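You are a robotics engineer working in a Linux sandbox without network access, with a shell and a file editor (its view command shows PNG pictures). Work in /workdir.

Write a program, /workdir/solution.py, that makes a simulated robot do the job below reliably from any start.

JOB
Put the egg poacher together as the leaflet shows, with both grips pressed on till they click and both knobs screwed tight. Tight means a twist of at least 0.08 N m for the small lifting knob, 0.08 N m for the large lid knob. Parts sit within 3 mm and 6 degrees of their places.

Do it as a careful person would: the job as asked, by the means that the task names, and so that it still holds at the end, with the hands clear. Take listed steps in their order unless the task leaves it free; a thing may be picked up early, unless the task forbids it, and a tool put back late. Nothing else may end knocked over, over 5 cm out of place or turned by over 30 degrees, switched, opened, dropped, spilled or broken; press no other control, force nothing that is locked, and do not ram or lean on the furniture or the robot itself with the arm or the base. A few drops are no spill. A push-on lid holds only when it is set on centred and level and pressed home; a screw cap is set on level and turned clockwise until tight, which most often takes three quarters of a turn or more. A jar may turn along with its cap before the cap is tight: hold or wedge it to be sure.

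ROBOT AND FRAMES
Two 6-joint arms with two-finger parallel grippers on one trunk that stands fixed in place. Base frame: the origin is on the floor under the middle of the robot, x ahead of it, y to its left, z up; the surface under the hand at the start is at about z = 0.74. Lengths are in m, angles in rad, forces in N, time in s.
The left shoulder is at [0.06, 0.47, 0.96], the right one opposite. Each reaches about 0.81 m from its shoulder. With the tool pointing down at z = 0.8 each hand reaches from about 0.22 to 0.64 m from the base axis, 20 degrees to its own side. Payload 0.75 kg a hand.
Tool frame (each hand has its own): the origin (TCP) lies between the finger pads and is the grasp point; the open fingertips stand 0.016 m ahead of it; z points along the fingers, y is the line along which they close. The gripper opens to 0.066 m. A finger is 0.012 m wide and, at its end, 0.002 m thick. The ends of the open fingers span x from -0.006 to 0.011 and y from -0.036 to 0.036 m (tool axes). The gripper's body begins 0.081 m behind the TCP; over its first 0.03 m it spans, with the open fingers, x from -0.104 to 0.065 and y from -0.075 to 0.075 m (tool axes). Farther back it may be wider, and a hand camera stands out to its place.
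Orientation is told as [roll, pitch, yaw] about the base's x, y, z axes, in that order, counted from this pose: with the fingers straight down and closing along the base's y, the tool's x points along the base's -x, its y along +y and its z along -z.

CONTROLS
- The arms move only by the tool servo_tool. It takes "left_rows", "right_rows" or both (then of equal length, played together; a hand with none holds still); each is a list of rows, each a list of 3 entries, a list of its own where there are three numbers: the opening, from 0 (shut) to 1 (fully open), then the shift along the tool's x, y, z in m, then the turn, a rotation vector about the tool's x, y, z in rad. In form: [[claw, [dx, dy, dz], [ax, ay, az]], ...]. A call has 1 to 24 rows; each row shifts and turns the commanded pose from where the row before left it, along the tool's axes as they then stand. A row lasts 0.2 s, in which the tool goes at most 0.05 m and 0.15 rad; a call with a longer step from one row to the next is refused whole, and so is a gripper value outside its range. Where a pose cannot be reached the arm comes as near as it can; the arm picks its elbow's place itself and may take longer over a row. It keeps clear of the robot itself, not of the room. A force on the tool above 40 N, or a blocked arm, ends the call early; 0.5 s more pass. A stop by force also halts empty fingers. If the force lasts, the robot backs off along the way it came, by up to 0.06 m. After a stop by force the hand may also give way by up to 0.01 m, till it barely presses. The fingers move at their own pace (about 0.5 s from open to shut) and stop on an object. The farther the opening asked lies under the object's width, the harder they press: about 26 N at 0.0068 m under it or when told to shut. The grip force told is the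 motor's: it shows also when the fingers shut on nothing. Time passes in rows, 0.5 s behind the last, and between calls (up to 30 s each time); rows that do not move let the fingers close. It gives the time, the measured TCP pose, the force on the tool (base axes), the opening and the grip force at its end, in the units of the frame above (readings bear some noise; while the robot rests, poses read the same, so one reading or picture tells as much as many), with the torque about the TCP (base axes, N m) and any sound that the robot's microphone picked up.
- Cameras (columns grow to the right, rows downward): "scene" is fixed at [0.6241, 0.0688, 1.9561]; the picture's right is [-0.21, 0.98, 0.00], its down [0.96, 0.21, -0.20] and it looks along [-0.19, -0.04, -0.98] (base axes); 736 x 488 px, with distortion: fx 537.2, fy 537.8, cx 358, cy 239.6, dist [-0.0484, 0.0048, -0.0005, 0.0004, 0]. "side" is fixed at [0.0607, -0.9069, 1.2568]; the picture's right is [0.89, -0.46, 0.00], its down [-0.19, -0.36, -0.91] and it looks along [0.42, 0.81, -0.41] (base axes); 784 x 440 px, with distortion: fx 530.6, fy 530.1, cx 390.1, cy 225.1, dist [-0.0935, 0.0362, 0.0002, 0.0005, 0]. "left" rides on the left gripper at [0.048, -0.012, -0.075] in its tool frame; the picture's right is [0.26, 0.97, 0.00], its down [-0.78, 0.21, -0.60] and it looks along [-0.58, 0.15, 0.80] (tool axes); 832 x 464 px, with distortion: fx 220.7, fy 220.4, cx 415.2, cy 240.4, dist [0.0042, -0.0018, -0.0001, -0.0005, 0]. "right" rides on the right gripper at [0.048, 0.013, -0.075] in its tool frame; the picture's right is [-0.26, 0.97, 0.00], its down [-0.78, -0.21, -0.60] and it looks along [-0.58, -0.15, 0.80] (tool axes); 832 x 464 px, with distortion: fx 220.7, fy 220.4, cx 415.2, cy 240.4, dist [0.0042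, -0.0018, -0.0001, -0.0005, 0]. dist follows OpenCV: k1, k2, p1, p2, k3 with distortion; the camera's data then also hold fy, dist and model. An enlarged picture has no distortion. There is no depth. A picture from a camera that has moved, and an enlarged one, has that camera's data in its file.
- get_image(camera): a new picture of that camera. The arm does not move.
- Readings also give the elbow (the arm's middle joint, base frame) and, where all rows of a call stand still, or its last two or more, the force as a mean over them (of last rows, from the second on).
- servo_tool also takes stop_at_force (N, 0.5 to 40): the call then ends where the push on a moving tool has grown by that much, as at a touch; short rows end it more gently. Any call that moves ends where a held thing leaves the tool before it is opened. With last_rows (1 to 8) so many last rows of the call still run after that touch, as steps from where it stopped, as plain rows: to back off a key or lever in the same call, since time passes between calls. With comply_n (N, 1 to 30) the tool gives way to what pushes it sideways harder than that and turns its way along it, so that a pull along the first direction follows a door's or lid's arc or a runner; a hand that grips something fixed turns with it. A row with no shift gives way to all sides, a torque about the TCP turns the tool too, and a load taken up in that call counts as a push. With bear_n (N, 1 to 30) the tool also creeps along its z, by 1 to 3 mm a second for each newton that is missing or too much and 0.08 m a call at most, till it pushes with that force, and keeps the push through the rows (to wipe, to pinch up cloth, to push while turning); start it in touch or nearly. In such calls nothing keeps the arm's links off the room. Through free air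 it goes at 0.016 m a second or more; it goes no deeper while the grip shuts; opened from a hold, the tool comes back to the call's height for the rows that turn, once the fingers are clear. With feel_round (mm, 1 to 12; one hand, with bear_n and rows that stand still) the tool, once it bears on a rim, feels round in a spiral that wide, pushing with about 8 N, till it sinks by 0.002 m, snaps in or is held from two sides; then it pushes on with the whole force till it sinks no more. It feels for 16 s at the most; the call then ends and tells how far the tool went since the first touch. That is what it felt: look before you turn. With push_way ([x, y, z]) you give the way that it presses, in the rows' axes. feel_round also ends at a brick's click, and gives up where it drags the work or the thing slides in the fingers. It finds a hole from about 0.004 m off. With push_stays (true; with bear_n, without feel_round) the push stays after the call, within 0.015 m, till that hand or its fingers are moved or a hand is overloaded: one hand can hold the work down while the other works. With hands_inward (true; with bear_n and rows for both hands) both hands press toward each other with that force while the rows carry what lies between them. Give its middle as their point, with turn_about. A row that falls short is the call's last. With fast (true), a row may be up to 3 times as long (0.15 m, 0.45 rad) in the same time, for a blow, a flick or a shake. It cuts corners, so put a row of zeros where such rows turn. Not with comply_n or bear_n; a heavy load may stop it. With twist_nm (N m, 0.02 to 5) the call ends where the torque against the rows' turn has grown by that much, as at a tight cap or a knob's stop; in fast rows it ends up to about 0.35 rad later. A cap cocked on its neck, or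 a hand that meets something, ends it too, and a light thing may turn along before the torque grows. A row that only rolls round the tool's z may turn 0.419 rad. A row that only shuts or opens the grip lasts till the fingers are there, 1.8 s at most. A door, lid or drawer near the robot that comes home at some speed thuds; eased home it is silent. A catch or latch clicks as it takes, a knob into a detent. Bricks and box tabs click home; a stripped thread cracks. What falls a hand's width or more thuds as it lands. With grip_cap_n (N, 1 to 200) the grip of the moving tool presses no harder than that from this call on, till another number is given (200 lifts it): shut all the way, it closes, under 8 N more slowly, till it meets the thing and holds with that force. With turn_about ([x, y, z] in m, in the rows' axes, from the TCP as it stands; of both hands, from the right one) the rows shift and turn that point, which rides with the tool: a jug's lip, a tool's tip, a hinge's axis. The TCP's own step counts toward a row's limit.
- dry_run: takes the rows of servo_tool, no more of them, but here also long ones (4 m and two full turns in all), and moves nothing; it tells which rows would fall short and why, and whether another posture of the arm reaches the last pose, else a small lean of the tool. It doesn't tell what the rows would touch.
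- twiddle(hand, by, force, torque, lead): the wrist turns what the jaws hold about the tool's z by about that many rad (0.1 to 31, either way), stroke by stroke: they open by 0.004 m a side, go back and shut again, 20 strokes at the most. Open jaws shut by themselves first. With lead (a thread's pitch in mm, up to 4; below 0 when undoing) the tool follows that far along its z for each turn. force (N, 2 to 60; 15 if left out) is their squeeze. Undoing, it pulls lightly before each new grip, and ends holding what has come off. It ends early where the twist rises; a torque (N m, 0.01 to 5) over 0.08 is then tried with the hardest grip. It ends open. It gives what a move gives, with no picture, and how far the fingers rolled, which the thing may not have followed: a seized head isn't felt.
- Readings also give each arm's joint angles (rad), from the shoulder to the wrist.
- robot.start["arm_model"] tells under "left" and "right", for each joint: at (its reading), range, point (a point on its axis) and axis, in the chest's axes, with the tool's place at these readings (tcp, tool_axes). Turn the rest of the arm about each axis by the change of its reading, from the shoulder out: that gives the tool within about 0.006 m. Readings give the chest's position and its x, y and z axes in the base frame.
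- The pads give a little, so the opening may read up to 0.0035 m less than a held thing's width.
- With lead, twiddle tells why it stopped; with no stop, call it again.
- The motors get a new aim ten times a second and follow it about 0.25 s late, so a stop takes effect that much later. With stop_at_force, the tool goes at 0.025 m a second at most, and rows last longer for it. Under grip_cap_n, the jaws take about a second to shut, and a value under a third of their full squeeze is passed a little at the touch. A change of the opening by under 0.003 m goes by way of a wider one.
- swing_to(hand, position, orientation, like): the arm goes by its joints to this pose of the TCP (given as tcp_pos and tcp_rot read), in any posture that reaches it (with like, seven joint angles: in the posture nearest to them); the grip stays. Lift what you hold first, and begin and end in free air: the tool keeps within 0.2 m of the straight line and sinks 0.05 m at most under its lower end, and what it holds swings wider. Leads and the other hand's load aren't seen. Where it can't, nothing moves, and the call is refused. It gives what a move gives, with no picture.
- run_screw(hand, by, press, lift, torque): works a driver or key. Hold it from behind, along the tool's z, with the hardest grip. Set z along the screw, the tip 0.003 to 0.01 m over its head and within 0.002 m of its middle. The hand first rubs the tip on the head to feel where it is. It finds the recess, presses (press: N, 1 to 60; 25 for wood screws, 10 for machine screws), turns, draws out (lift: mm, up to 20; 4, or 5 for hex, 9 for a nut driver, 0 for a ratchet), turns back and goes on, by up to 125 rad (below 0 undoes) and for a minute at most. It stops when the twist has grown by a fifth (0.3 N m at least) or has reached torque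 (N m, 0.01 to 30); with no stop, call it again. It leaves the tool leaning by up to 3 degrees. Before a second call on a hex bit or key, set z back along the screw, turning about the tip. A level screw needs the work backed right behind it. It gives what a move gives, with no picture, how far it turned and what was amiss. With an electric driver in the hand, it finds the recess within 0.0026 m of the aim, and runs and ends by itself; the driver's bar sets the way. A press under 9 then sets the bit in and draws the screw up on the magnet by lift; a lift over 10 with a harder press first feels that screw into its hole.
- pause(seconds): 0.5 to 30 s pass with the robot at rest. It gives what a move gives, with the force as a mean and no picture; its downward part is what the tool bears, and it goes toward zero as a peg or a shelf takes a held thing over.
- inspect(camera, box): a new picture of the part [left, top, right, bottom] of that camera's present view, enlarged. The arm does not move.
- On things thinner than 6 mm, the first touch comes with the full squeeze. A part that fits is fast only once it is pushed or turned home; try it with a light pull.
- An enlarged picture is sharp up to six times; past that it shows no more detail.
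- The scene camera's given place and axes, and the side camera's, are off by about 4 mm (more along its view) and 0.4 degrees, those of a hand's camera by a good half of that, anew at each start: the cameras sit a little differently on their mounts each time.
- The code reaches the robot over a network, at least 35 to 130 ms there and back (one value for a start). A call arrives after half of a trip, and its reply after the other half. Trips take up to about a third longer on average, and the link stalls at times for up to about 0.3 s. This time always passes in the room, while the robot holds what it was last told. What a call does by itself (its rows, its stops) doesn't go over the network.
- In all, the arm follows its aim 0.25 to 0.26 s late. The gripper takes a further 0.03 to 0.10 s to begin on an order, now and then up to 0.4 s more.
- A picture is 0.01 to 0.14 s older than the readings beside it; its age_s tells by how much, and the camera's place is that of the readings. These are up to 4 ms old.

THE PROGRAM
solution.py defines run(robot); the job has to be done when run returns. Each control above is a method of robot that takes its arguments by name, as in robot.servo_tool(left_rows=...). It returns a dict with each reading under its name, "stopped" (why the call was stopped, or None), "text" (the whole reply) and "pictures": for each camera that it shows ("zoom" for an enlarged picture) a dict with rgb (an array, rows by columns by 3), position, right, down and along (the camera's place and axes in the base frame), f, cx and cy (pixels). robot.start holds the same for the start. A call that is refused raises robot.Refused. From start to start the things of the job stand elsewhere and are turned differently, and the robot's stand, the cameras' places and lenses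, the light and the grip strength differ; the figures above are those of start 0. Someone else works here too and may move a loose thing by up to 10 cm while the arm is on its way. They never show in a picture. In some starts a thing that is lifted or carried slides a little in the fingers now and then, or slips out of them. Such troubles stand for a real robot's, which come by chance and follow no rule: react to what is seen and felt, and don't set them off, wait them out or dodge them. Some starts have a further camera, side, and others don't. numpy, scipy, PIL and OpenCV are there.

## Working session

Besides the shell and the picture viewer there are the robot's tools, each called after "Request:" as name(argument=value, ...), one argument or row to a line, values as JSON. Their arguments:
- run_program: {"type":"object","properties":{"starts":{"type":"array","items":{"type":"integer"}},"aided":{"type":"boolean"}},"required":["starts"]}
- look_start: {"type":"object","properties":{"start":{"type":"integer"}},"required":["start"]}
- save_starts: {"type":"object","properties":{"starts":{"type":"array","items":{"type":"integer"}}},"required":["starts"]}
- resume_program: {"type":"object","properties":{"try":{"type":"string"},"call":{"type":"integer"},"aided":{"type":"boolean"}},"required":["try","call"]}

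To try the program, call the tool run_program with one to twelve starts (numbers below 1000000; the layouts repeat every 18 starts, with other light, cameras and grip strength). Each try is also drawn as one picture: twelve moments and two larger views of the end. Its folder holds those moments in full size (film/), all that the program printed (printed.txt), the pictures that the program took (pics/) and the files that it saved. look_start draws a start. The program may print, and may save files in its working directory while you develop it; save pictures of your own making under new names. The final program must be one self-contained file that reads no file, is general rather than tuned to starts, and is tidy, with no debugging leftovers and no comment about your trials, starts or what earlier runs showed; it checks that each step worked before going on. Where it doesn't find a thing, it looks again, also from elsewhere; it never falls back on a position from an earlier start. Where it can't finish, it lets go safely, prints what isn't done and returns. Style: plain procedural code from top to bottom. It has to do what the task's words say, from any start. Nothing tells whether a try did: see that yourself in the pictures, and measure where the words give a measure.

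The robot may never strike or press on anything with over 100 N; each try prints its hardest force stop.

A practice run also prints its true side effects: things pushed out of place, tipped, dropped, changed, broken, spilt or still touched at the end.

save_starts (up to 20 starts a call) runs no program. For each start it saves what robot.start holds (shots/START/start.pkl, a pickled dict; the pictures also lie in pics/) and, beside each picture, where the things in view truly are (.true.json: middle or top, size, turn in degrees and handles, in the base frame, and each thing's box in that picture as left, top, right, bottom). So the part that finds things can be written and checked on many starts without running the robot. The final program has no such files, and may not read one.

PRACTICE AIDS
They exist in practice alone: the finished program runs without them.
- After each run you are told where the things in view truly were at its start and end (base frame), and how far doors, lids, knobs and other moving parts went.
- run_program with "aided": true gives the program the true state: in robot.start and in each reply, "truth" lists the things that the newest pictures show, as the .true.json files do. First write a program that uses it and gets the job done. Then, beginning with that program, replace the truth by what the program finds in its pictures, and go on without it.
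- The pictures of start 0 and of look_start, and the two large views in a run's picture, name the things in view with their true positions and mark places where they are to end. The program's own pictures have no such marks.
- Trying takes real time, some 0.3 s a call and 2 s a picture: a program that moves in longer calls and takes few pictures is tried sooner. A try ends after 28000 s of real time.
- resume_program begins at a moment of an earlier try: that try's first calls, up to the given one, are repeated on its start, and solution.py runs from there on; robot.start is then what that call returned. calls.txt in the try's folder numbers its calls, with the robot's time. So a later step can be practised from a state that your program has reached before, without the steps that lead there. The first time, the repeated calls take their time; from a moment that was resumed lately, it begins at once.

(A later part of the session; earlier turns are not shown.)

```bash
cd /workdir && cat src/j_job.py
```

```text
# ---------------------------------------------------------------- the job

# For each kind of part: what it sits on, how far out and how high (mm), in which directions and turned by how much.
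SEATS = {"grip": ("pan", 150, 50.7, (0, 180), (0, 180)),
         "plate": ("pan", 0, 47.1, range(0, 360, 15), (0,)),
         "small knob": ("plate", 0, 15.2, range(0, 360, 15), (0,)),
         "cup": ("plate", 76, -24.4, range(30, 360, 60), (0,)),
         "lid": ("pan", 0, 56.5, range(0, 360, 15), (0,)),
         "large knob": ("lid", 0, 60.8, range(0, 360, 15), (0,))}

# The cups are set this far inward in their holes, so that the lid clears their tabs.
CUP_INSET = 0.9 * MM
THREAD_LENGTH = 6 * MM
TIGHT_TWIST = 0.16
ATTEMPTS = 10


def free_seats(name):
    """The part's base, and the poses in its frame where the part may sit."""
    base, out, height, ways, spins = SEATS[KIND[name]]
    seats = [frame(axes=turn_z(way * DEG)) @ frame([out * MM, 0, height * MM], turn_z(spin * DEG))
             for way in ways for spin in spins]
    taken = [belief["value"][other] for other in known()
             if other != name and KIND[other] == KIND[name] and mounted(other)]
    return base, [seat for seat in seats if all(length(seat[:3, 3] - pose[:3, 3]) > 0.02 for pose in taken)]


def seat_poses(name):
    base, seats = free_seats(name)
    return [level(pose_of(base)) @ seat for seat in seats]


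def mounted(name):
    return belief["holder"][name] == SEATS[KIND[name]][0]


def seat_miss(name):
    """How far a part is beside and above its nearest seat, and how far it is tilted and turned from it."""
    miss = min((gap(seat, pose_of(name)) for seat in seat_poses(name)),
               key=lambda miss: length(miss[:3]) + 0.01 * length(miss[3:]))
    return np.array([length(miss[:2]), miss[2], length(miss[3:5]), abs(miss[5])])


def fetch_pan():
    """Slides the pan nearer by its rim if it stands too far from one of the arms."""
    cost, hand, hold, shift = plan_slide()
    if cost > 2 * EASY:
        return
    dbg("SLIDE", hand, "cost %.1f" % cost, shift / MM, hold[:3, 3] / MM)
    park(OTHER[hand])
    travel(hand, backed(pose_of("pan") @ hold, 0.04), opening=0.025)
    expect(glance(hand, "pan"), "pan")
    settle(hand, pose_of("pan") @ hold, 2 * MM)
    before = pose_of(hand)
    go(hand, shifted(before, shift), 0.005, opening=0)
    belief["value"]["pan"] = shifted(pose_of("pan"), (place_of(hand) - before[:3, 3]) * [1, 1, 0])
    doubt("pan", 3 * LOOSE)
    play(hand, [], opening=0.025)
    withdraw(hand)
    expect(glance(hand, "pan"), "pan")


def set_on(name, limits, biases=0):
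    """Takes a part to a seat, by way of the board if need be, and checks it against the limits of its seat_miss."""
    fetch_pan()
    cost, hand, hold, index = plan_move(name, seat_poses(name), biases)
    if cost > 2 * EASY:
        put_on_board(name, seat_poses(name))
        stand_upright(name)
        cost, hand, hold, index = plan_move(name, seat_poses(name), biases)
    if cost > USABLE:
        raise Mishap(f"no hand can bring the {name} to its place")
    dbg("PLAN", name, hand, "cost %.1f pitch %.0f" % (cost, np.arctan2(-hold[2, 0], -hold[2, 2]) / DEG))
    base, seats = free_seats(name)
    deliver(hand, name, hold, base, seats[index] @ frame([-CUP_INSET * (name in CUPS), 0, 0]))
    fit = fit_of(name, *glance(hand, base), unseen=1)
    dbg("MISS", name, seat_miss(name) / UN[1:5], drive["heard"])
    if name not in GRIPS and (fit < 0.42 or np.any(np.abs(seat_miss(name)) > np.multiply(limits, [MM, MM, DEG, DEG]))):
        hand_over(name, None, HANDLED)
        if fit < 0.6:
            forget(name)
        raise Mishap(f"the {name} does not sit in its place")


def get_bearings():
    """Finds the parts, and learns from a few views how each arm is bent."""
    survey("board", *LARGE)
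    for hand in HANDS:
        for place, yaw in (((0.32, 0.22, 1.06), 0), ((0.4, 0.3, 0.93), 0.6), ((0.42, 0.2, 0.92), -2.0)):
            travel(hand, tool_pose(np.array(place) * [1, SIDE[hand], 1], yaw * SIDE[hand]), opening=FULL_OPENING)
            glance(hand)
        park(hand)


def find_slot(name):
    """Settles in which face a grip has its slot, from a look at both sides and the width that the fingers felt."""
    faces = []
    for side in (-1, 1):
        cost, hand, pose = plan_view(name, UP + 0.7 * side * np.cross(pose_of(name)[:3, 1], UP))
        dbg("VIEW", name, hand, "cost %.1f" % cost, pose[:3, 3])
        if cost < EASY:
            park(OTHER[hand])
            travel(hand, pose, opening=FULL_OPENING)
            examine(hand, name)
            faces += slot_faces(close_up(hand, name, pose_of(name)), name)
    dbg("FACES", [(f.round(1).tolist(), round(float(c), 2)) for f, c in faces])
    pose, felt = pose_of(name), belief["felt"].get(name, 0) / MM

    def likelihood(roll):
        slot = -(pose[:3, :3] @ turn([0, roll, 0]))[:, 2]
        seen = sum(2.5 * clear - 0.4 for out, clear in faces if out @ slot > 0.7)
        fits_width = abs(felt - (25 if abs(slot[2]) > 0.7 else 21)) < 2
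        return seen + fits_width - 0.1 * slot[2] + 0.15 * np.cos(2 * roll)

    pose = turned_about_middle("grip", pose, max(np.radians([0, 90, 180, 270]), key=likelihood) * pose[:3, 1])
    if abs(pose[:3, 2] @ pose_of(name)[:3, 2]) < 0.5:
        doubt(name, NUDGED)
    belief["value"][name] = pose @ frame(axes=turn_z(np.pi * (pose[2, 0] < -0.7)))


def stand_upright(name):
    """Finds a part if it is missing, and rights it if it has fallen over."""
    if name not in known():
        survey(name)
    for _ in range(6):
        if name in GRIPS and belief["holder"][name] is None:
            find_slot(name)
        if not posture(name):
            return
        put_on_board(name)
    raise Mishap(f"the {name} does not stay upright")


def fit_grip(name):
    if not mounted(name):
        stand_upright(name)
        set_on(name, (3, 3, 6, 6))


def fit_cover(name):
    """Lays the plate or the lid into the pan."""
    if not mounted(name):
        stand_upright(name)
        set_on(name, (4, 2.5, 1.5, 180))


def sweep(name, plan, start, end, centre, shift=0):
    """The track on which the hand of a plan swings round a knob from one yaw to another, shifting as it goes."""
    hand, pitch, _, _ = plan
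    return [joints_for(hand, frame(centre + share * shift) @ hold_pose(name, start + share * (end - start), pitch))
            for share in np.linspace(0, 1, int(abs(end - start) / 0.135) + 3)[1:]]


def stroke(name, plan, shift, push, **options):
    """Grips a mounted knob, turns it clockwise and brings the open hand back; tells whether the twist stopped it."""
    hand, pitch, first, last = plan
    centre = place_of(name)
    settle(hand, frame(centre) @ hold_pose(name, first, pitch), 2.5 * MM)
    before = pose_of(hand)
    reply = follow(hand, sweep(name, plan, first, last, centre, shift), push, opening=0, **options)
    turned, gripped = -gap(before, pose_of(hand))[5], holds(hand, name)
    centre[:2] = (pose_of(hand) @ inverse(hold_pose(name, 0, pitch)))[:2, 3]
    follow(hand, sweep(name, plan, first - turned, first, centre), opening=width_of(name) + 14 * MM)
    dbg("stroke %.0f of %.0f" % (turned / DEG, (first - last) / DEG), reply[hand + "_force"], reply[hand + "_ft_torque"], reply[hand + "_grip_width"])
    return gripped and bool(reply["stopped"])


def reach_knob(name):
    """Brings the open hand that turns this knob best around it, and returns the plan for its strokes."""
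    plan = hand, pitch, first, _ = plan_strokes(name)
    dbg("STROKES", hand, np.array(plan[1:]) / DEG)
    park(OTHER[hand])
    travel(hand, frame(place_of(name) + 0.03 * UP) @ hold_pose(name, first, pitch), place_of(name)[2] + 0.08,
           opening=width_of(name) + 14 * MM)
    expect(glance(hand, "pan"), "pan")
    settle(hand, frame(place_of(name) + 0.018 * UP) @ hold_pose(name, first, pitch), 4 * MM)
    return plan


def rescue_knob(name):
    """Takes the plate out again if the knob has fallen through it, and the knob out of the pan."""
    def under_plate():
        middle = carry(pose_of(name), SHAPES[name]["middle"])
        return in_pan(name) and not belief["holder"][name] and relief(standing(name), 1)[cells(middle)] < place_of("plate")[2]

    if mounted("plate") and (name not in known() or under_plate()):
        if name in known():
            forget(name)
        put_on_board("plate", seat_poses("plate"))
    stand_upright(name)
    if in_pan(name) and not belief["holder"][name] and not mounted("plate"):
        put_on_board(name, seat_poses("plate"))
        stand_upright(name)
    fit_cover("plate")


def fit_knob(name):
    base, _, height, _, _ = SEATS[name]
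    if not mounted(name):
        if base == "plate":
            rescue_knob(name)
        stand_upright(name)
        set_on(name, (3, 8.5, 8, 180))
        believe(name, frame((height * MM + np.clip(seat_miss(name)[1], 0, THREAD_LENGTH)) * UP),
                [0.1 * MM, 0.1 * MM, MM, 0.1 * DEG, 0.1 * DEG, 0], base)
    plan = hand, _, first, last = reach_knob(name)
    anchor, stops = place_of("pan"), 0
    for _ in range(40):
        home = seat_miss(name)[1] < 0.8 * MM
        shift = np.clip((anchor - place_of(name)) * [1, 1, 0], -2.5 * MM, 2.5 * MM)
        stops += stroke(name, plan, shift, 2 + 2 * home, **{"twist_nm": TIGHT_TWIST} if home else {})
        jostled(base)
        doubt(name, [0, 0, 0.4 * MM, 0, 0, 0])
        doubt(base, [0, 0, 0, 0, 0, 15 * DEG * home])
        views = glance(hand, base)
        expect(views, "pan")
        if fit_of(name, *views, unseen=1) < 0.3:
            forget(name)
            raise Mishap(f"the {name} came off its stud")
        dbg("gap %.2f" % (seat_miss(name)[1] / MM), "base", seat_miss(base) / UN[1:5], "pan", (place_of("pan") - anchor) / MM)
        if stops == 2:
            return withdraw(hand)
    raise Mishap(f"the {name} does not get tight")


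def swing_cover(knob, plan, angle):
    """Lifts the plate or the lid a little by its knob, turns it clockwise and sets it down in the pan's middle."""
    name, (hand, pitch, first, last), deeper = SEATS[knob][0], plan, 2 * MM * UP
    start, seat = (first + last + angle) / 2, frame(SEATS[name][2] * MM * UP, turn_z(heading(belief["value"][name]) - angle))

    def tool(height):
        return shifted(level(pose_of("pan")) @ seat, height * MM * UP) @ inverse(belief["value"][name])

    yaw = heading(pose_of(hand) @ inverse(hold_pose(knob, 0, pitch)))
    follow(hand, sweep(knob, plan, start + wrapped(yaw - start), start, place_of(knob)))
    settle(hand, frame(place_of(knob) - deeper) @ hold_pose(knob, start, pitch), 1.5 * MM)
    hand_over(name, hand, HANDLED)
    try:
        lifted = shifted(pose_of(hand), 7 * MM * UP)
        go(hand, shifted(lifted, 3 * MM * UP), 0.003, opening=0)
        settle(hand, lifted, 2 * MM)
        inward = (place_of("pan") - place_of(name)) * [1, 1, 0]
        follow(hand, sweep(knob, plan, start, start - angle, place_of(knob) - deeper, inward))
        jostled("pan")
        doubt_turn(name, angle / 5)
        check_load(hand, name, "pan")
        rep("swung0", hand, name, level(pose_of("pan")) @ seat)
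        settle(hand, tool(4), 1.1 * MM, place_of(name))
        rep("swung", hand, name, level(pose_of("pan")) @ seat)
        go(hand, tool(0), 0.001, place_of(name), push=3)
    finally:
        hand_over(name, "pan", HANDLED)
    play(hand, [], opening=width_of(knob) + 14 * MM)
    expect(glance(hand, name), name)


def turn_cover(knob, angle):
    """Turns the plate or the lid clockwise by its knob, and leaves it in the middle of the pan."""
    name = SEATS[knob][0]
    plan = hand, _, first, last = reach_knob(knob)
    for count in range(8):
        if angle < 2.5 * DEG and seat_miss(name)[0] < (1.3 + count / 5) * MM:
            break
        before = heading(belief["value"][name])
        swing_cover(knob, plan, np.clip(angle, 0, first - last + 6 * DEG))
        angle += wrapped(heading(belief["value"][name]) - before) * (name == "plate")
        dbg(name, "left %.1f" % (angle / DEG), seat_miss(name) / UN[1:5])
    withdraw(hand)
    glance(hand, name)


def plate_skew():
    """How far the plate has to turn clockwise for its holes to stand to the grips as in the leaflet."""
    return (heading(belief["value"]["plate"]) + 3.5 * DEG) % (60 * DEG) - 3.5 * DEG


def askew_cups(strict):
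    limits = [2.6 * MM, 2 * MM, 3 * DEG, 3.5 * DEG] if strict else [2.9 * MM, 2.7 * MM, 5 * DEG, 5.3 * DEG]
    return [name for name in CUPS if not mounted(name) or np.any(seat_miss(name) > limits)]


def fit_cups():
    """Fills the holes that the hands reach, and turns the plate on for the others, until all sits true."""
    for count in range(24):
        skew, loose = plate_skew(), [name for hand in HANDS for name in held_by(hand)] or askew_cups(count < 14)
        if (skew > 2.5 * DEG or seat_miss("plate")[0] > 2.2 * MM) and not any(map(held_by, HANDS)):
            turn_cover("small knob", skew)
            continue
        if not loose:
            return
        for name in loose:
            stand_upright(name)
        # The far holes come first, since the near ones stay within reach when the plate turns.
        biases = {name: [-10 * seat[0, 3] for seat in seat_poses(name)] for name in loose}
        plans = {name: plan_move(name, seat_poses(name), biases[name]) for name in loose}
        name = min(loose, key=lambda name: plans[name][0] + 1.5 * (plans[name][1] == "right"))
        dbg("CUPS", "; ".join("%s %.1f %s" % (n, p[0], p[1]) for n, p in plans.items()), "|", "; ".join("%s" % np.round(seat_miss(n) / UN[1:5], 1) for n in CUPS if mounted(n)))
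        reachable = hold_costs(name, hold_choices(name), seat_poses(name), 4 * MM).min() < EASY
        if plans[name][0] > 2 * EASY and (mounted(name) or not reachable) and belief["holder"][name] not in HANDS:
            turn_cover("small knob", skew + 60 * DEG)
            continue
        set_on(name, (4, 3, 5, 20), biases[name])
    raise Mishap("the cups do not sit true")


def check_all():
    """Centres the lid if need be, and looks from above whether all parts sit in their places."""
    if seat_miss("lid")[0] > 2.5 * MM:
        turn_cover("large knob", 0)
    for hand in HANDS:
        park(hand)
    expect([observe(close_up("scene", "pan", pose_of("pan")), THINGS[1:])], "pan", "lid")
    for name in THINGS[2:]:
        if np.any(np.abs(seat_miss(name)[:3]) > [3 * MM, 3 * MM, 6 * DEG]):
            raise Mishap(f"the {name} is out of its place")


STEPS = [("finding the parts", get_bearings),
         ("pressing on the first grip", fit_grip, "grip 1"),
         ("pressing on the second grip", fit_grip, "grip 2"),
         ("laying in the cup plate", fit_cover, "plate"),
         ("screwing on the lifting knob", fit_knob, "small knob"),
         ("setting in the cups", fit_cups),
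         ("putting on the lid", fit_cover, "lid"),
         ("screwing on the lid knob", fit_knob, "large knob"),
         ("the last check", check_all)]


def persist(step, *names):
    """Does a step; after a mishap it looks at everything anew and tries again, as long as it is getting on."""
    failures = collections.Counter()
    while True:
        try:
            if failures:
                recover()
            return step(*names)
        except Mishap as mishap:
            dbg("MISHAP", mishap)
            failures[len(riders("pan"))] += 1
            if max(failures.values()) == ATTEMPTS:
                raise
            print(f"Trying again: {mishap}.")


def clear_hands():
    for hand in HANDS:
        try:
            for name in held_by(hand):
                put_on_board(name)
            if drive[hand]["opening"] == 0:
                play(hand, [], opening=grip_width(hand) + 0.01)
            park(hand)
        except Mishap as mishap:
            print(f"The {hand} hand is not clear: {mishap}.")


def run(robot):
    start_belief(robot.start)
    start_drive(robot)
    for index, (_, step, *names) in enumerate(STEPS):
        try:
            persist(step, *names)
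        except (Mishap, robot.Refused) as trouble:
            print(f"Stopped: {trouble}. Not done: {', '.join(entry[0] for entry in STEPS[index:])}.")
            break
    else:
        print("The poacher is put together.")
    clear_hands()
```

```bash
cd /workdir && cat src/i_hands.py src/h_find.py
```

```text
# ---------------------------------------------------------------- taking parts and putting them down

# How each kind of part is lowered onto its seat, and any part onto the board: the heights (mm) at which it is lined
# up, the one at which it strikes if it is off, the one that it has to reach, and the pushes (N) that take it there.
DESCENTS = {"grip": ((19, 15.5), 13, 0, (5, 9, 13, 17)), "cup": ((30, 15, 7), 7, 1, (2,)),
            "plate": ((27, 20), 15, 0, (3,)), "lid": ((22, 16, 11), 7, 0, (3,)), "board": ((18, 10), 10, 0, (0,)),
            "small knob": ((16, 12), 9.5, 5.5, (4,)), "large knob": ((16, 12), 9.5, 5.5, (4,))}

# Where a part is tried, one spot after the other, around the place where its seat is believed to be.
PECKS = [0.45 * MM * np.sqrt(max(count - 1, 0)) * turn_z(2.4 * count)[:, 0] for count in range(18)]


def nearby(point):
    return [name for name in known(THINGS[1:]) if length((place_of(name) - point)[:2]) < 0.28]


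def glance(hand, *names, closely=False):
    """Fits all that is near to pictures from the hand, and from above if a large part is named; returns the views."""
    views, near = [], nearby(place_of(hand))
    for name in [name for name in names if name in LARGE][:1]:
        views.append(observe(close_up("scene", name, pose_of(name)), near))
    views.append(observe(look(hand), near + [hand]))
    if closely:
        views.append(observe(look_closely(hand, carry(pose_of(hand), FINGERTIP) - 0.012 * UP, 0.045), near + [hand]))
    return views


def expect(views, *names):
    for name in known(names):
        if fit_of(name, *views, unseen=1) < 0.42:
            raise Mishap(f"the {name} is not where it should be")


def notice_moves(views):
    """Calls for a new survey, once for each loose part, if the views ought to show it and do not."""
    for name in known(THINGS):
        shown = any(name in view and view[name]["share"] > 0.3 for view in views)
        if shown and not belief["holder"][name] and name not in belief["missed"] and fit_of(name, *views, unseen=1) < 0.3:
            belief["missed"].add(name)
            raise Mishap(f"the {name} is not where it was")


def try_turned(shot, name):
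    """Lets a cup's tab or a knob's foot point another way, if that fits the picture better."""
    kind, pose, fit, before = KIND[name], pose_of(name), try_fit(shot, name)[0], snapshot()
    if name in CUPS:
        change = inverse(pose) @ placings(shot, kind, spun(kind, pose, 1), 0, 1.5 * MM)[0]
    else:
        change = inverse(pose) @ turned_about_middle(kind, pose, np.pi * pose[:3, 0])
    belief["value"][name] = belief["value"][name] @ change
    better = try_fit(shot, name)[0] if length(turn_vector(change[:3, :3])) > 6 * DEG else 0
    dbg("  other", name, "%.2f %.2f" % (fit, better), np.round(turn_vector(change[:3, :3]) / DEG))
    if better < fit + (0.04 if name in CUPS else 0.1):
        recall(before)


def examine(hand, name):
    """Looks well at a part that is to be taken."""
    doubt(name, LOOSE)
    views = glance(hand, name)
    notice_moves(views)
    if name not in LARGE and fit_of(name, *views) > 0.3:
        shot = close_up(hand, name, pose_of(name))
        doubt(name, LOOSE)
        if name not in GRIPS:
            try_turned(shot, name)
        views = [observe(shot, [name])]
    if fit_of(name, *views) < POOR_FIT:
        forget(name)
        raise Mishap(f"the {name} is not where it was")


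def held_by(hand):
    return [name for name in known() if belief["holder"][name] == hand]


def holds(hand, name):
    return -3.6 * MM < grip_width(hand) - width_of(name) < 2 * MM and grip_width(hand) > 1.5 * MM


def take(hand, name, hold):
    """Picks the part up in this hold and lifts it a little."""
    planned = pose_of(name)
    park(OTHER[hand])
    travel(hand, backed(planned @ hold, 0.06), opening=opening_at(name, planned @ hold))
    for height in (0.024, 0.02):
        examine(hand, name)
        change = gap(planned, pose_of(name))
        if length(change[:3]) > 0.015 or length(change[3:]) > 15 * DEG:
            raise Mishap(f"the {name} lies otherwise than planned")
        settle(hand, backed(pose_of(name) @ hold, height), 5 * MM)
    settle(hand, pose_of(name) @ hold, 1.3 * MM)
    drive[hand]["load width"] = width_of(name)
    hand_over(name, hand, HANDLED)
    play(hand, [], opening=0)
    belief["felt"][name] = 0 if holds(hand, name) else grip_width(hand)
    for shift in way_out(name) if holds(hand, name) else []:
        dbg("  lift", np.round(shift / MM))
        go(hand, shifted(pose_of(hand), shift), 0.01)
    if not holds(hand, name):
        raise Mishap(f"the fingers missed the {name}")
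    check_load(hand, name)


def check_load(hand, name, base=None, closely=False):
    """Sees how the part sits in the fingers now, and where its base is."""
    doubt(name, SLIDING)
    expect(glance(hand, name, base, closely=closely), name, base)


def opening_at(name, pose):
    """An opening that frees the part and keeps the fingers off its neighbours."""
    around = obstacles(name)
    roomy = [spare for spare in (16 * MM, 11 * MM) if clearance(pose, width_of(name) + spare, around)[0] > 1.9 * MM]
    return width_of(name) + max(roomy, default=7 * MM)


def withdraw(hand):
    go(hand, within_reach(hand, backed(pose_of(hand), 0.045)), 0.012)


def jostled(base):
    """Allows for the base, and what it stands on, having been pushed a little."""
    while base:
        doubt(base, LOOSE)
        base = belief["holder"][base]


def convey(hand, name, goal):
    """Carries a part to the goal, no higher than it takes to clear what stands on the way."""
    heights, corners = relief(standing(name), 6), hand_solids(width_of(name))["corners"]
    points = np.concatenate([sheet_points(solid[face], 0.02) for solid in corners for face in BLOCK_FACES]
                            + [carry(belief["value"][name], skin(KIND[name])[::5])])
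    path = [pose_of(hand), *map(off_walls, straight_path(hand, pose_of(hand), goal, 0.02))]
    levels = [pose[2, 3] + max(0, 0.018 + np.max(heights[cells(swept)] - swept[:, 2]))
              for pose in path for swept in [carry(pose, points)]]
    levels = np.minimum(np.maximum.accumulate(levels), np.maximum.accumulate(levels[::-1])[::-1])
    stops = [within_reach(hand, shifted(pose, (levels[max(index - 1, 0):index + 2].max() - pose[2, 3]) * UP))
             for index, pose in enumerate(path)]
    follow(hand, [joints_for(hand, pose) for a, b in zip([path[0], *stops], [*stops, goal])
                  for pose in straight_path(hand, a, b, 0.025)])


def lower(hand, name, base, seat):
    """Brings a held part onto a seat on its base, or with no base to a pose in the world.

    Where it strikes instead of going in, it is lifted, looked at and tried again a little to the side.
    Tells whether it got there.
    """
    heights, mouth, depth, pushes = DESCENTS[KIND[name] if base else "board"]

    def place(height, shift=0):
        return shifted((level(pose_of(base)) if base else frame()) @ seat, height * MM * UP + shift)

    def tool(height, shift=0):
        return place(height, shift) @ inverse(belief["value"][name])

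    def height_now():
        return (place_of(name)[2] - place(0)[2, 3]) / MM

    convey(hand, name, tool(heights[0] + 15))
    check_load(hand, name, base)
    drive["heard"], jams = "", 0
    for shift in PECKS:
        go(hand, tool(heights[0]), 0.008)
        check_load(hand, name, base, closely=name in FASTENED)
        for height in heights[1:]:
            settle(hand, tool(height, shift), 1.2 * MM if base else 3 * MM, place(height, shift)[:3, 3])
        rep("lined", hand, name, place(0))
        for height in (mouth - 3, mouth - 4.5, mouth - 6.5):
            if height_now() > mouth - 1.8 and push_felt(hand) < 7:
                go(hand, tool(height, shift), 0.002, place(height, shift)[:3, 3], push=0)
                rep("enter", hand, name, place(0))
        jostled(base)
        if height_now() > mouth - 1.8 and base:
            continue
        for push in pushes:
            if "snap" not in drive["heard"] and push_felt(hand) < 18:
                go(hand, tool(depth, shift), 0.003, place(depth, shift)[:3, 3], push=push)
                rep("push%d" % push, hand, name, place(0))
        if "snap" in drive["heard"] or not base:
            return True
        check_load(hand, name, base, closely=name in FASTENED)
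        rep("seated", hand, name, place(0))
        if name not in GRIPS and height_now() < depth + 2.2:
            return True
        jams += 1
        if jams == 5:
            break
    go(hand, tool(heights[0]), 0.008)
    return False


def deliver(hand, name, hold, base, seat):
    """Takes a part to a seat and lets go. If it does not go in, it is put aside to be gripped afresh."""
    if name not in held_by(hand):
        take(hand, name, hold)
    dbg("inhand", gap(inverse(hold), belief["value"][name]) / UN, grip_width(hand))
    if not lower(hand, name, base, seat):
        put_on_board(name)
        raise Mishap(f"the {name} does not go in")
    jostled(base)
    opening = opening_at(name, pose_of(hand))
    hand_over(name, base, HANDLED)
    if "snap" in drive["heard"] and name in GRIPS:
        believe(name, seat, np.repeat([0.15 * MM, 0.2 * DEG], 3), base)
    if not base:
        forget(name)
    play(hand, [], opening=opening)
    withdraw(hand)


def put_on_board(name, seats=()):
    cost, hand, hold, goal = plan_rest(name, seats)
    dbg("REST", name, hand, "cost %.1f" % cost, goal[:3, 3] / MM, round(tilt(pose_of(name)) / DEG), round(tilt(goal) / DEG))
    if cost > USABLE:
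        raise Mishap(f"no hand can move the {name}")
    deliver(hand, name, hold, None, goal)
    survey(name)


def recover():
    """Frees the hands that hold nothing and finds all parts anew."""
    for hand in HANDS:
        for name in held_by(hand):
            if not holds(hand, name):
                forget(name)
        if not held_by(hand) and drive[hand]["opening"] == 0:
            play(hand, [], opening=grip_width(hand) + 0.01)
        if not held_by(hand) and place_of(hand)[2] < TRAVEL_Z:
            withdraw(hand)
    survey()


# ---------------------------------------------------------------- finding the parts

GOOD_FIT = 0.88
YAWS = {"board": np.arange(-6, 6.1, 0.5), "pan": range(-90, 90, 2), "plate": range(-30, 30, 2), "lid": range(1),
        "grip": range(-90, 90, 5), "cup": range(0, 360, 5), "small knob": range(1), "large knob": range(1)}

# The tilts (degrees) in which a part that has fallen over looks different from above.
FALLEN = {"grip": [90], "cup": [164], "small knob": [90], "large knob": [90]}

# Where the left hand stands for each new look (the right one opposite), and the cameras that look.
LOOKOUTS = [((0.1, 0.2, 1.08), ["scene"]), ((0.28, 0.42, 1.08), ["scene", *HANDS]), ((0.42, 0.2, 1.02), HANDS)]


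def placings(shot, kind, poses, span, step, taken=()):
    """Slides a part's outline over the picture around each pose; returns where each fits best, the best first."""
    form, camera, found = SHAPES[kind], pose_of(shot["camera"]), []
    shifts = grid(*2 * [np.arange(-span, span + step / 2, step)])
    distance = np.median([length(pose[:3, 3] - camera[:3, 3]) for pose in poses])
    reach = max(0.6 * step * shot["focal"][0] / distance, 1)
    maps = near_edge_maps(shot, reach)
    for pose in poses:
        view = inverse(camera) @ pose
        eye, middle = inverse(view)[:3, 3], carry(view, form["middle"])
        lines = shape_lines(form, eye, min(form["radius"] / 7, 0.017))
        shown = ~shape_hides(form, eye, lines[0] + 0.4 * MM * lines[2])
        points, ways, outs, outline = (part[shown] for part in lines)
        pixels, along, out = (project(shot, carry(view, points + MM * way)) for way in (0, ways, outs))
        normals = unit((along - pixels)[:, ::-1] * [1, -1])
        normals *= np.sign(np.sum(normals * (out - pixels), 1))[:, None]
        moves = project(shot, middle + shifts @ camera[:3, :3]) - project(shot, middle)
        scores = np.sum(line_scores(shot, maps, pixels + moves[:, None], normals, form["tint"], outline, reach) - 0.2, 1)
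        for place in taken:
            scores[length((pose[:3, 3] + shifts - along_sight(shot, place, pose[2, 3]))[:, :2]) < 0.7 * form["radius"]] = 0
        found.append((scores.max(), shifted(pose, shifts[scores.argmax()])))
    return [pose for _, pose in sorted(found, key=lambda pair: -pair[0])]


def along_sight(shot, place, height):
    """The point at this height that lies in line with the place, seen from the camera."""
    ray = place - place_of(shot["camera"])
    return place + ray * (height - place[2]) / ray[2]


def turned_about_middle(kind, pose, vector):
    middle = frame(SHAPES[kind]["middle"])
    return nudged(pose @ middle, np.r_[0, 0, 0, vector]) @ inverse(middle)


def spun(kind, pose, skip):
    """The pose turned about the part's middle in all ways that make it look different."""
    axis, yaws = (pose[:3, 2], YAWS[kind]) if tilt(pose) < TIPPED else (UP, range(0, 360, 5))
    return [turned_about_middle(kind, pose, yaw * DEG * axis) for yaw in yaws[::skip]]


def candidates(overview, name, taken):
    """Poses where a part may be, the likeliest first."""
    kind, size, found = KIND[name], SHAPES[KIND[name]]["radius"], []
    skip = {"board": 1, "pan": 45, "plate": 8, "grip": 4}.get(kind, 99)
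    tiles = grid(np.arange(0.27, 0.8, 0.12), np.arange(-0.6, 0.61, 0.12), TABLE_Z if kind == "board" else BOARD_Z)
    poses = [pose for tile in tiles if abs(tile[1]) < 0.66 - size for pose in spun(kind, frame(tile), skip)]
    for pose in placings(overview, kind, poses, 0.06, 5 * MM, taken):
        if len(found) < 5 and all(length(pose[:3, 3] - other[:3, 3]) > 0.03 for other in found):
            found.append(pose)
    if name in belief["lost"]:
        x, y, _ = belief["lost"][name][:3, 3]
        poses = [pose for z in (0.01, 0.035, 0.06) for lean in grid(*2 * [(-0.22, 0, 0.22)])
                 for pose in spun(kind, frame([x, y, BOARD_Z + z], turn(lean)), skip // 2)]
        found.insert(0, placings(overview, kind, poses, 0.09, 4 * MM, [] if name in LARGE else taken)[0])
    return found


def footing(shot, name, pose):
    """The pose moved along the line of sight until the part is borne all round, and how uneven the ground is."""
    heights, points = relief(standing(name), -1), SURFACES[KIND[name]] @ pose[:3, :3].T
    x, y, _ = (points - pose[:3, :3] @ SHAPES[KIND[name]]["middle"]).T
    for height in np.arange(TABLE_Z + 0.15, TABLE_Z - MM / 2, -MM) - points[:, 2].min():
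        place = along_sight(shot, pose[:3, 3], height)
        borne = points[:, 2] + height < heights[cells(points + place)] + MM / 2
        sides = np.sort(np.arctan2(y[borne], x[borne]))
        if borne.any() and np.diff(sides, append=sides[0] + 2 * np.pi).max() < 210 * DEG:
            break
    foot = place + points[points[:, 2] < points[:, 2].min() + 5 * MM + 0.2 * SHAPES[KIND[name]]["radius"]]
    floors = np.append(heights[cells(foot + 4 * MM * unit(foot - foot.mean(0)))], foot[:, 2].min())
    middle = heights[cells(foot.mean(0) + 7 * MM * unit((foot - foot.mean(0)) * [1, 1, 0]))]
    steady = floors.max() - MM < min(foot[:, 2].min(), middle.min())
    return frame(place, pose[:3, :3]), 0 if steady else min(np.ptp(floors), 0.045)


def lean_spread(name, step):
    return DEG + min(0.5 * step / SHAPES[KIND[name]]["radius"], 14 * DEG)


def believe_seen(camera, name, pose, lean, depth):
    """Believes in a part where a camera shows it, but for its lean and its distance from that camera."""
    seen, slack = inverse(pose_of(camera)) @ pose, max(1.5 * MM, SHAPES[KIND[name]]["radius"] / 100)
    believe(name, seen, np.zeros(6), camera)
    belief["cov"][SLOT[name], SLOT[name]][:3, :3] += np.outer(*2 * [depth * unit(seen[:3, 3])])
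    hand_over(name, None, [slack, slack, slack, 0, 0, 0])
    turns = lever(-pose[:3, :3] @ SHAPES[KIND[name]]["middle"])[:, 3:] * [lean, lean, 3 * DEG]
    belief["cov"][SLOT[name], SLOT[name]] += turns @ turns.T


def match(shot, name, guess):
    """Tries the ways in which a part may lie near the guess; returns the best fit and its pose."""
    kind, before, best = KIND[name], snapshot(), (0, guess)
    for tip in [0] + FALLEN.get(kind, []):
        pose = turned_about_middle(kind, level(guess), -tip * DEG * level(guess)[:3, 1]) if tip else guess
        for skip, span, stride in ((3, 15 * MM, 2.5 * MM), (1, 1.2 * MM, 0.6 * MM)):
            rested, step = footing(shot, name, pose)
            pose = placings(shot, kind, spun(kind, pose if name in LARGE else rested, skip), span, stride)[0]
            believe_seen(shot["camera"], name, pose, lean_spread(name, step), 0.012)
            fit, pose = try_fit(shot, name)
            recall(before)
        if fit > best[0] + 0.04 * (kind != "grip"):
            best = fit, pose
        if fit > GOOD_FIT + 0.1 * (kind == "grip"):
            break
    return best


def find(camera, overview, name, best=0.6):
    """Looks closely at the likely places of a part, and believes in the one that fits best, if one fits."""
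    size, found = SHAPES[KIND[name]]["radius"], None
    taken = [place_of(other) for other in known() if other != name
             and (KIND[other] == KIND[name] or {name, other} <= {*LARGE} or {name, other} <= {*FASTENED})
             and other not in riders(name)]
    for guess in candidates(overview, name, taken):
        fit, pose = match(overview if name == "board" else close_up(camera, name, guess), name, guess)
        dbg("  cand", name, "%.2f" % fit, np.round(pose[:3, 3] / MM), round(tilt(pose) / DEG))
        if fit > best and (name in LARGE or all(length(pose[:3, 3] - place) > size / 2 for place in taken)):
            best, found = fit, pose
        if best > (GOOD_FIT if name in belief["lost"] else 0.78):
            break
    if found is not None:
        if name in known(LARGE):
            period = {"pan": np.pi, "plate": np.pi / 3, "lid": DEG}[name]
            found = found @ frame(axes=turn_z(period * round((heading(pose_of(name)) - heading(found)) / period)))
        rested, step = footing(overview, name, found)
        flat, flat_step = footing(overview, name, level(found))
        believe_seen(overview["camera"], name, rested, lean_spread(name, step), 0.1)
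        if flat_step < MM and tilt(found) < 4 * DEG:
            filter_update(locate(name)[1][2:5], gap(rested, flat)[2:5], [0.3 * MM, 0.1 * DEG, 0.1 * DEG])
        else:
            filter_update(locate(name)[1][2:3], np.zeros(1), [MM + step / 3])
    dbg("find", name, "%.2f" % best, None if found is None else (np.round(place_of(name) / MM), round(heading(found) / DEG), round(tilt(found) / DEG), round(step / MM)))


def survey(*needed):
    """Finds, with the arms out of the way, the parts that are missing or not where they were last seen."""
    for place, cameras in LOOKOUTS:
        for hand in HANDS:
            park(hand, place)
        for camera in cameras:
            overview, loose = look(camera), [name for name in known(THINGS[1:]) if not belief["holder"][name]]
            for name in THINGS:
                if name not in known() and (name == "board" or "board" in known()):
                    find(camera, overview, name)
            for name in loose if camera == "scene" else []:
                doubt(name, LOOSE)
                fit = try_fit(close_up(camera, name, pose_of(name)), name)[0]
                if fit < 0.72:
                    find(camera, overview, name, max(fit + 0.1, 0.7))
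        if len(known(needed)) == len(needed):
            return
    raise Mishap("cannot see the " + ", ".join(name for name in needed if name not in known()))


def slot_faces(shot, name):
    """For each long face of a grip that a picture shows well: its outward normal, and how clearly a slot is in it.

    The face looks different just inside and just outside each end of a slot.
    """
    pose, middle, faces = pose_of(name), SHAPES["grip"]["middle"], []
    view = inverse(pose_of(shot["camera"])) @ pose
    for out in np.array([(13, 0, 0), (-13, 0, 0), (0, 0, 11), (0, 0, -11)]) * MM:
        across = np.linspace(-6, 6, 25)[:, None] * MM * np.cross(unit(out), [0, 1, 0])
        pixels = project(shot, carry(view, middle + out + across + grid([0], (-0.025, -0.017, 0.017, 0.025))[:, None]))
        if unit(out) @ unit((inverse(view)[:3, 3] - middle - out) * [1, 0, 1]) > 0.3 and inside(shot, pixels).all():
            light = np.log(sample(cv2.blur(shot["image"][..., 0], (3, 3)), pixels) + 8)
            darker = light[[0, 3]] - light[[1, 2]]
            faces.append((pose[:3, :3] @ unit(out), np.min(darker.max(1) - np.median(darker, 1))))
    return faces
```

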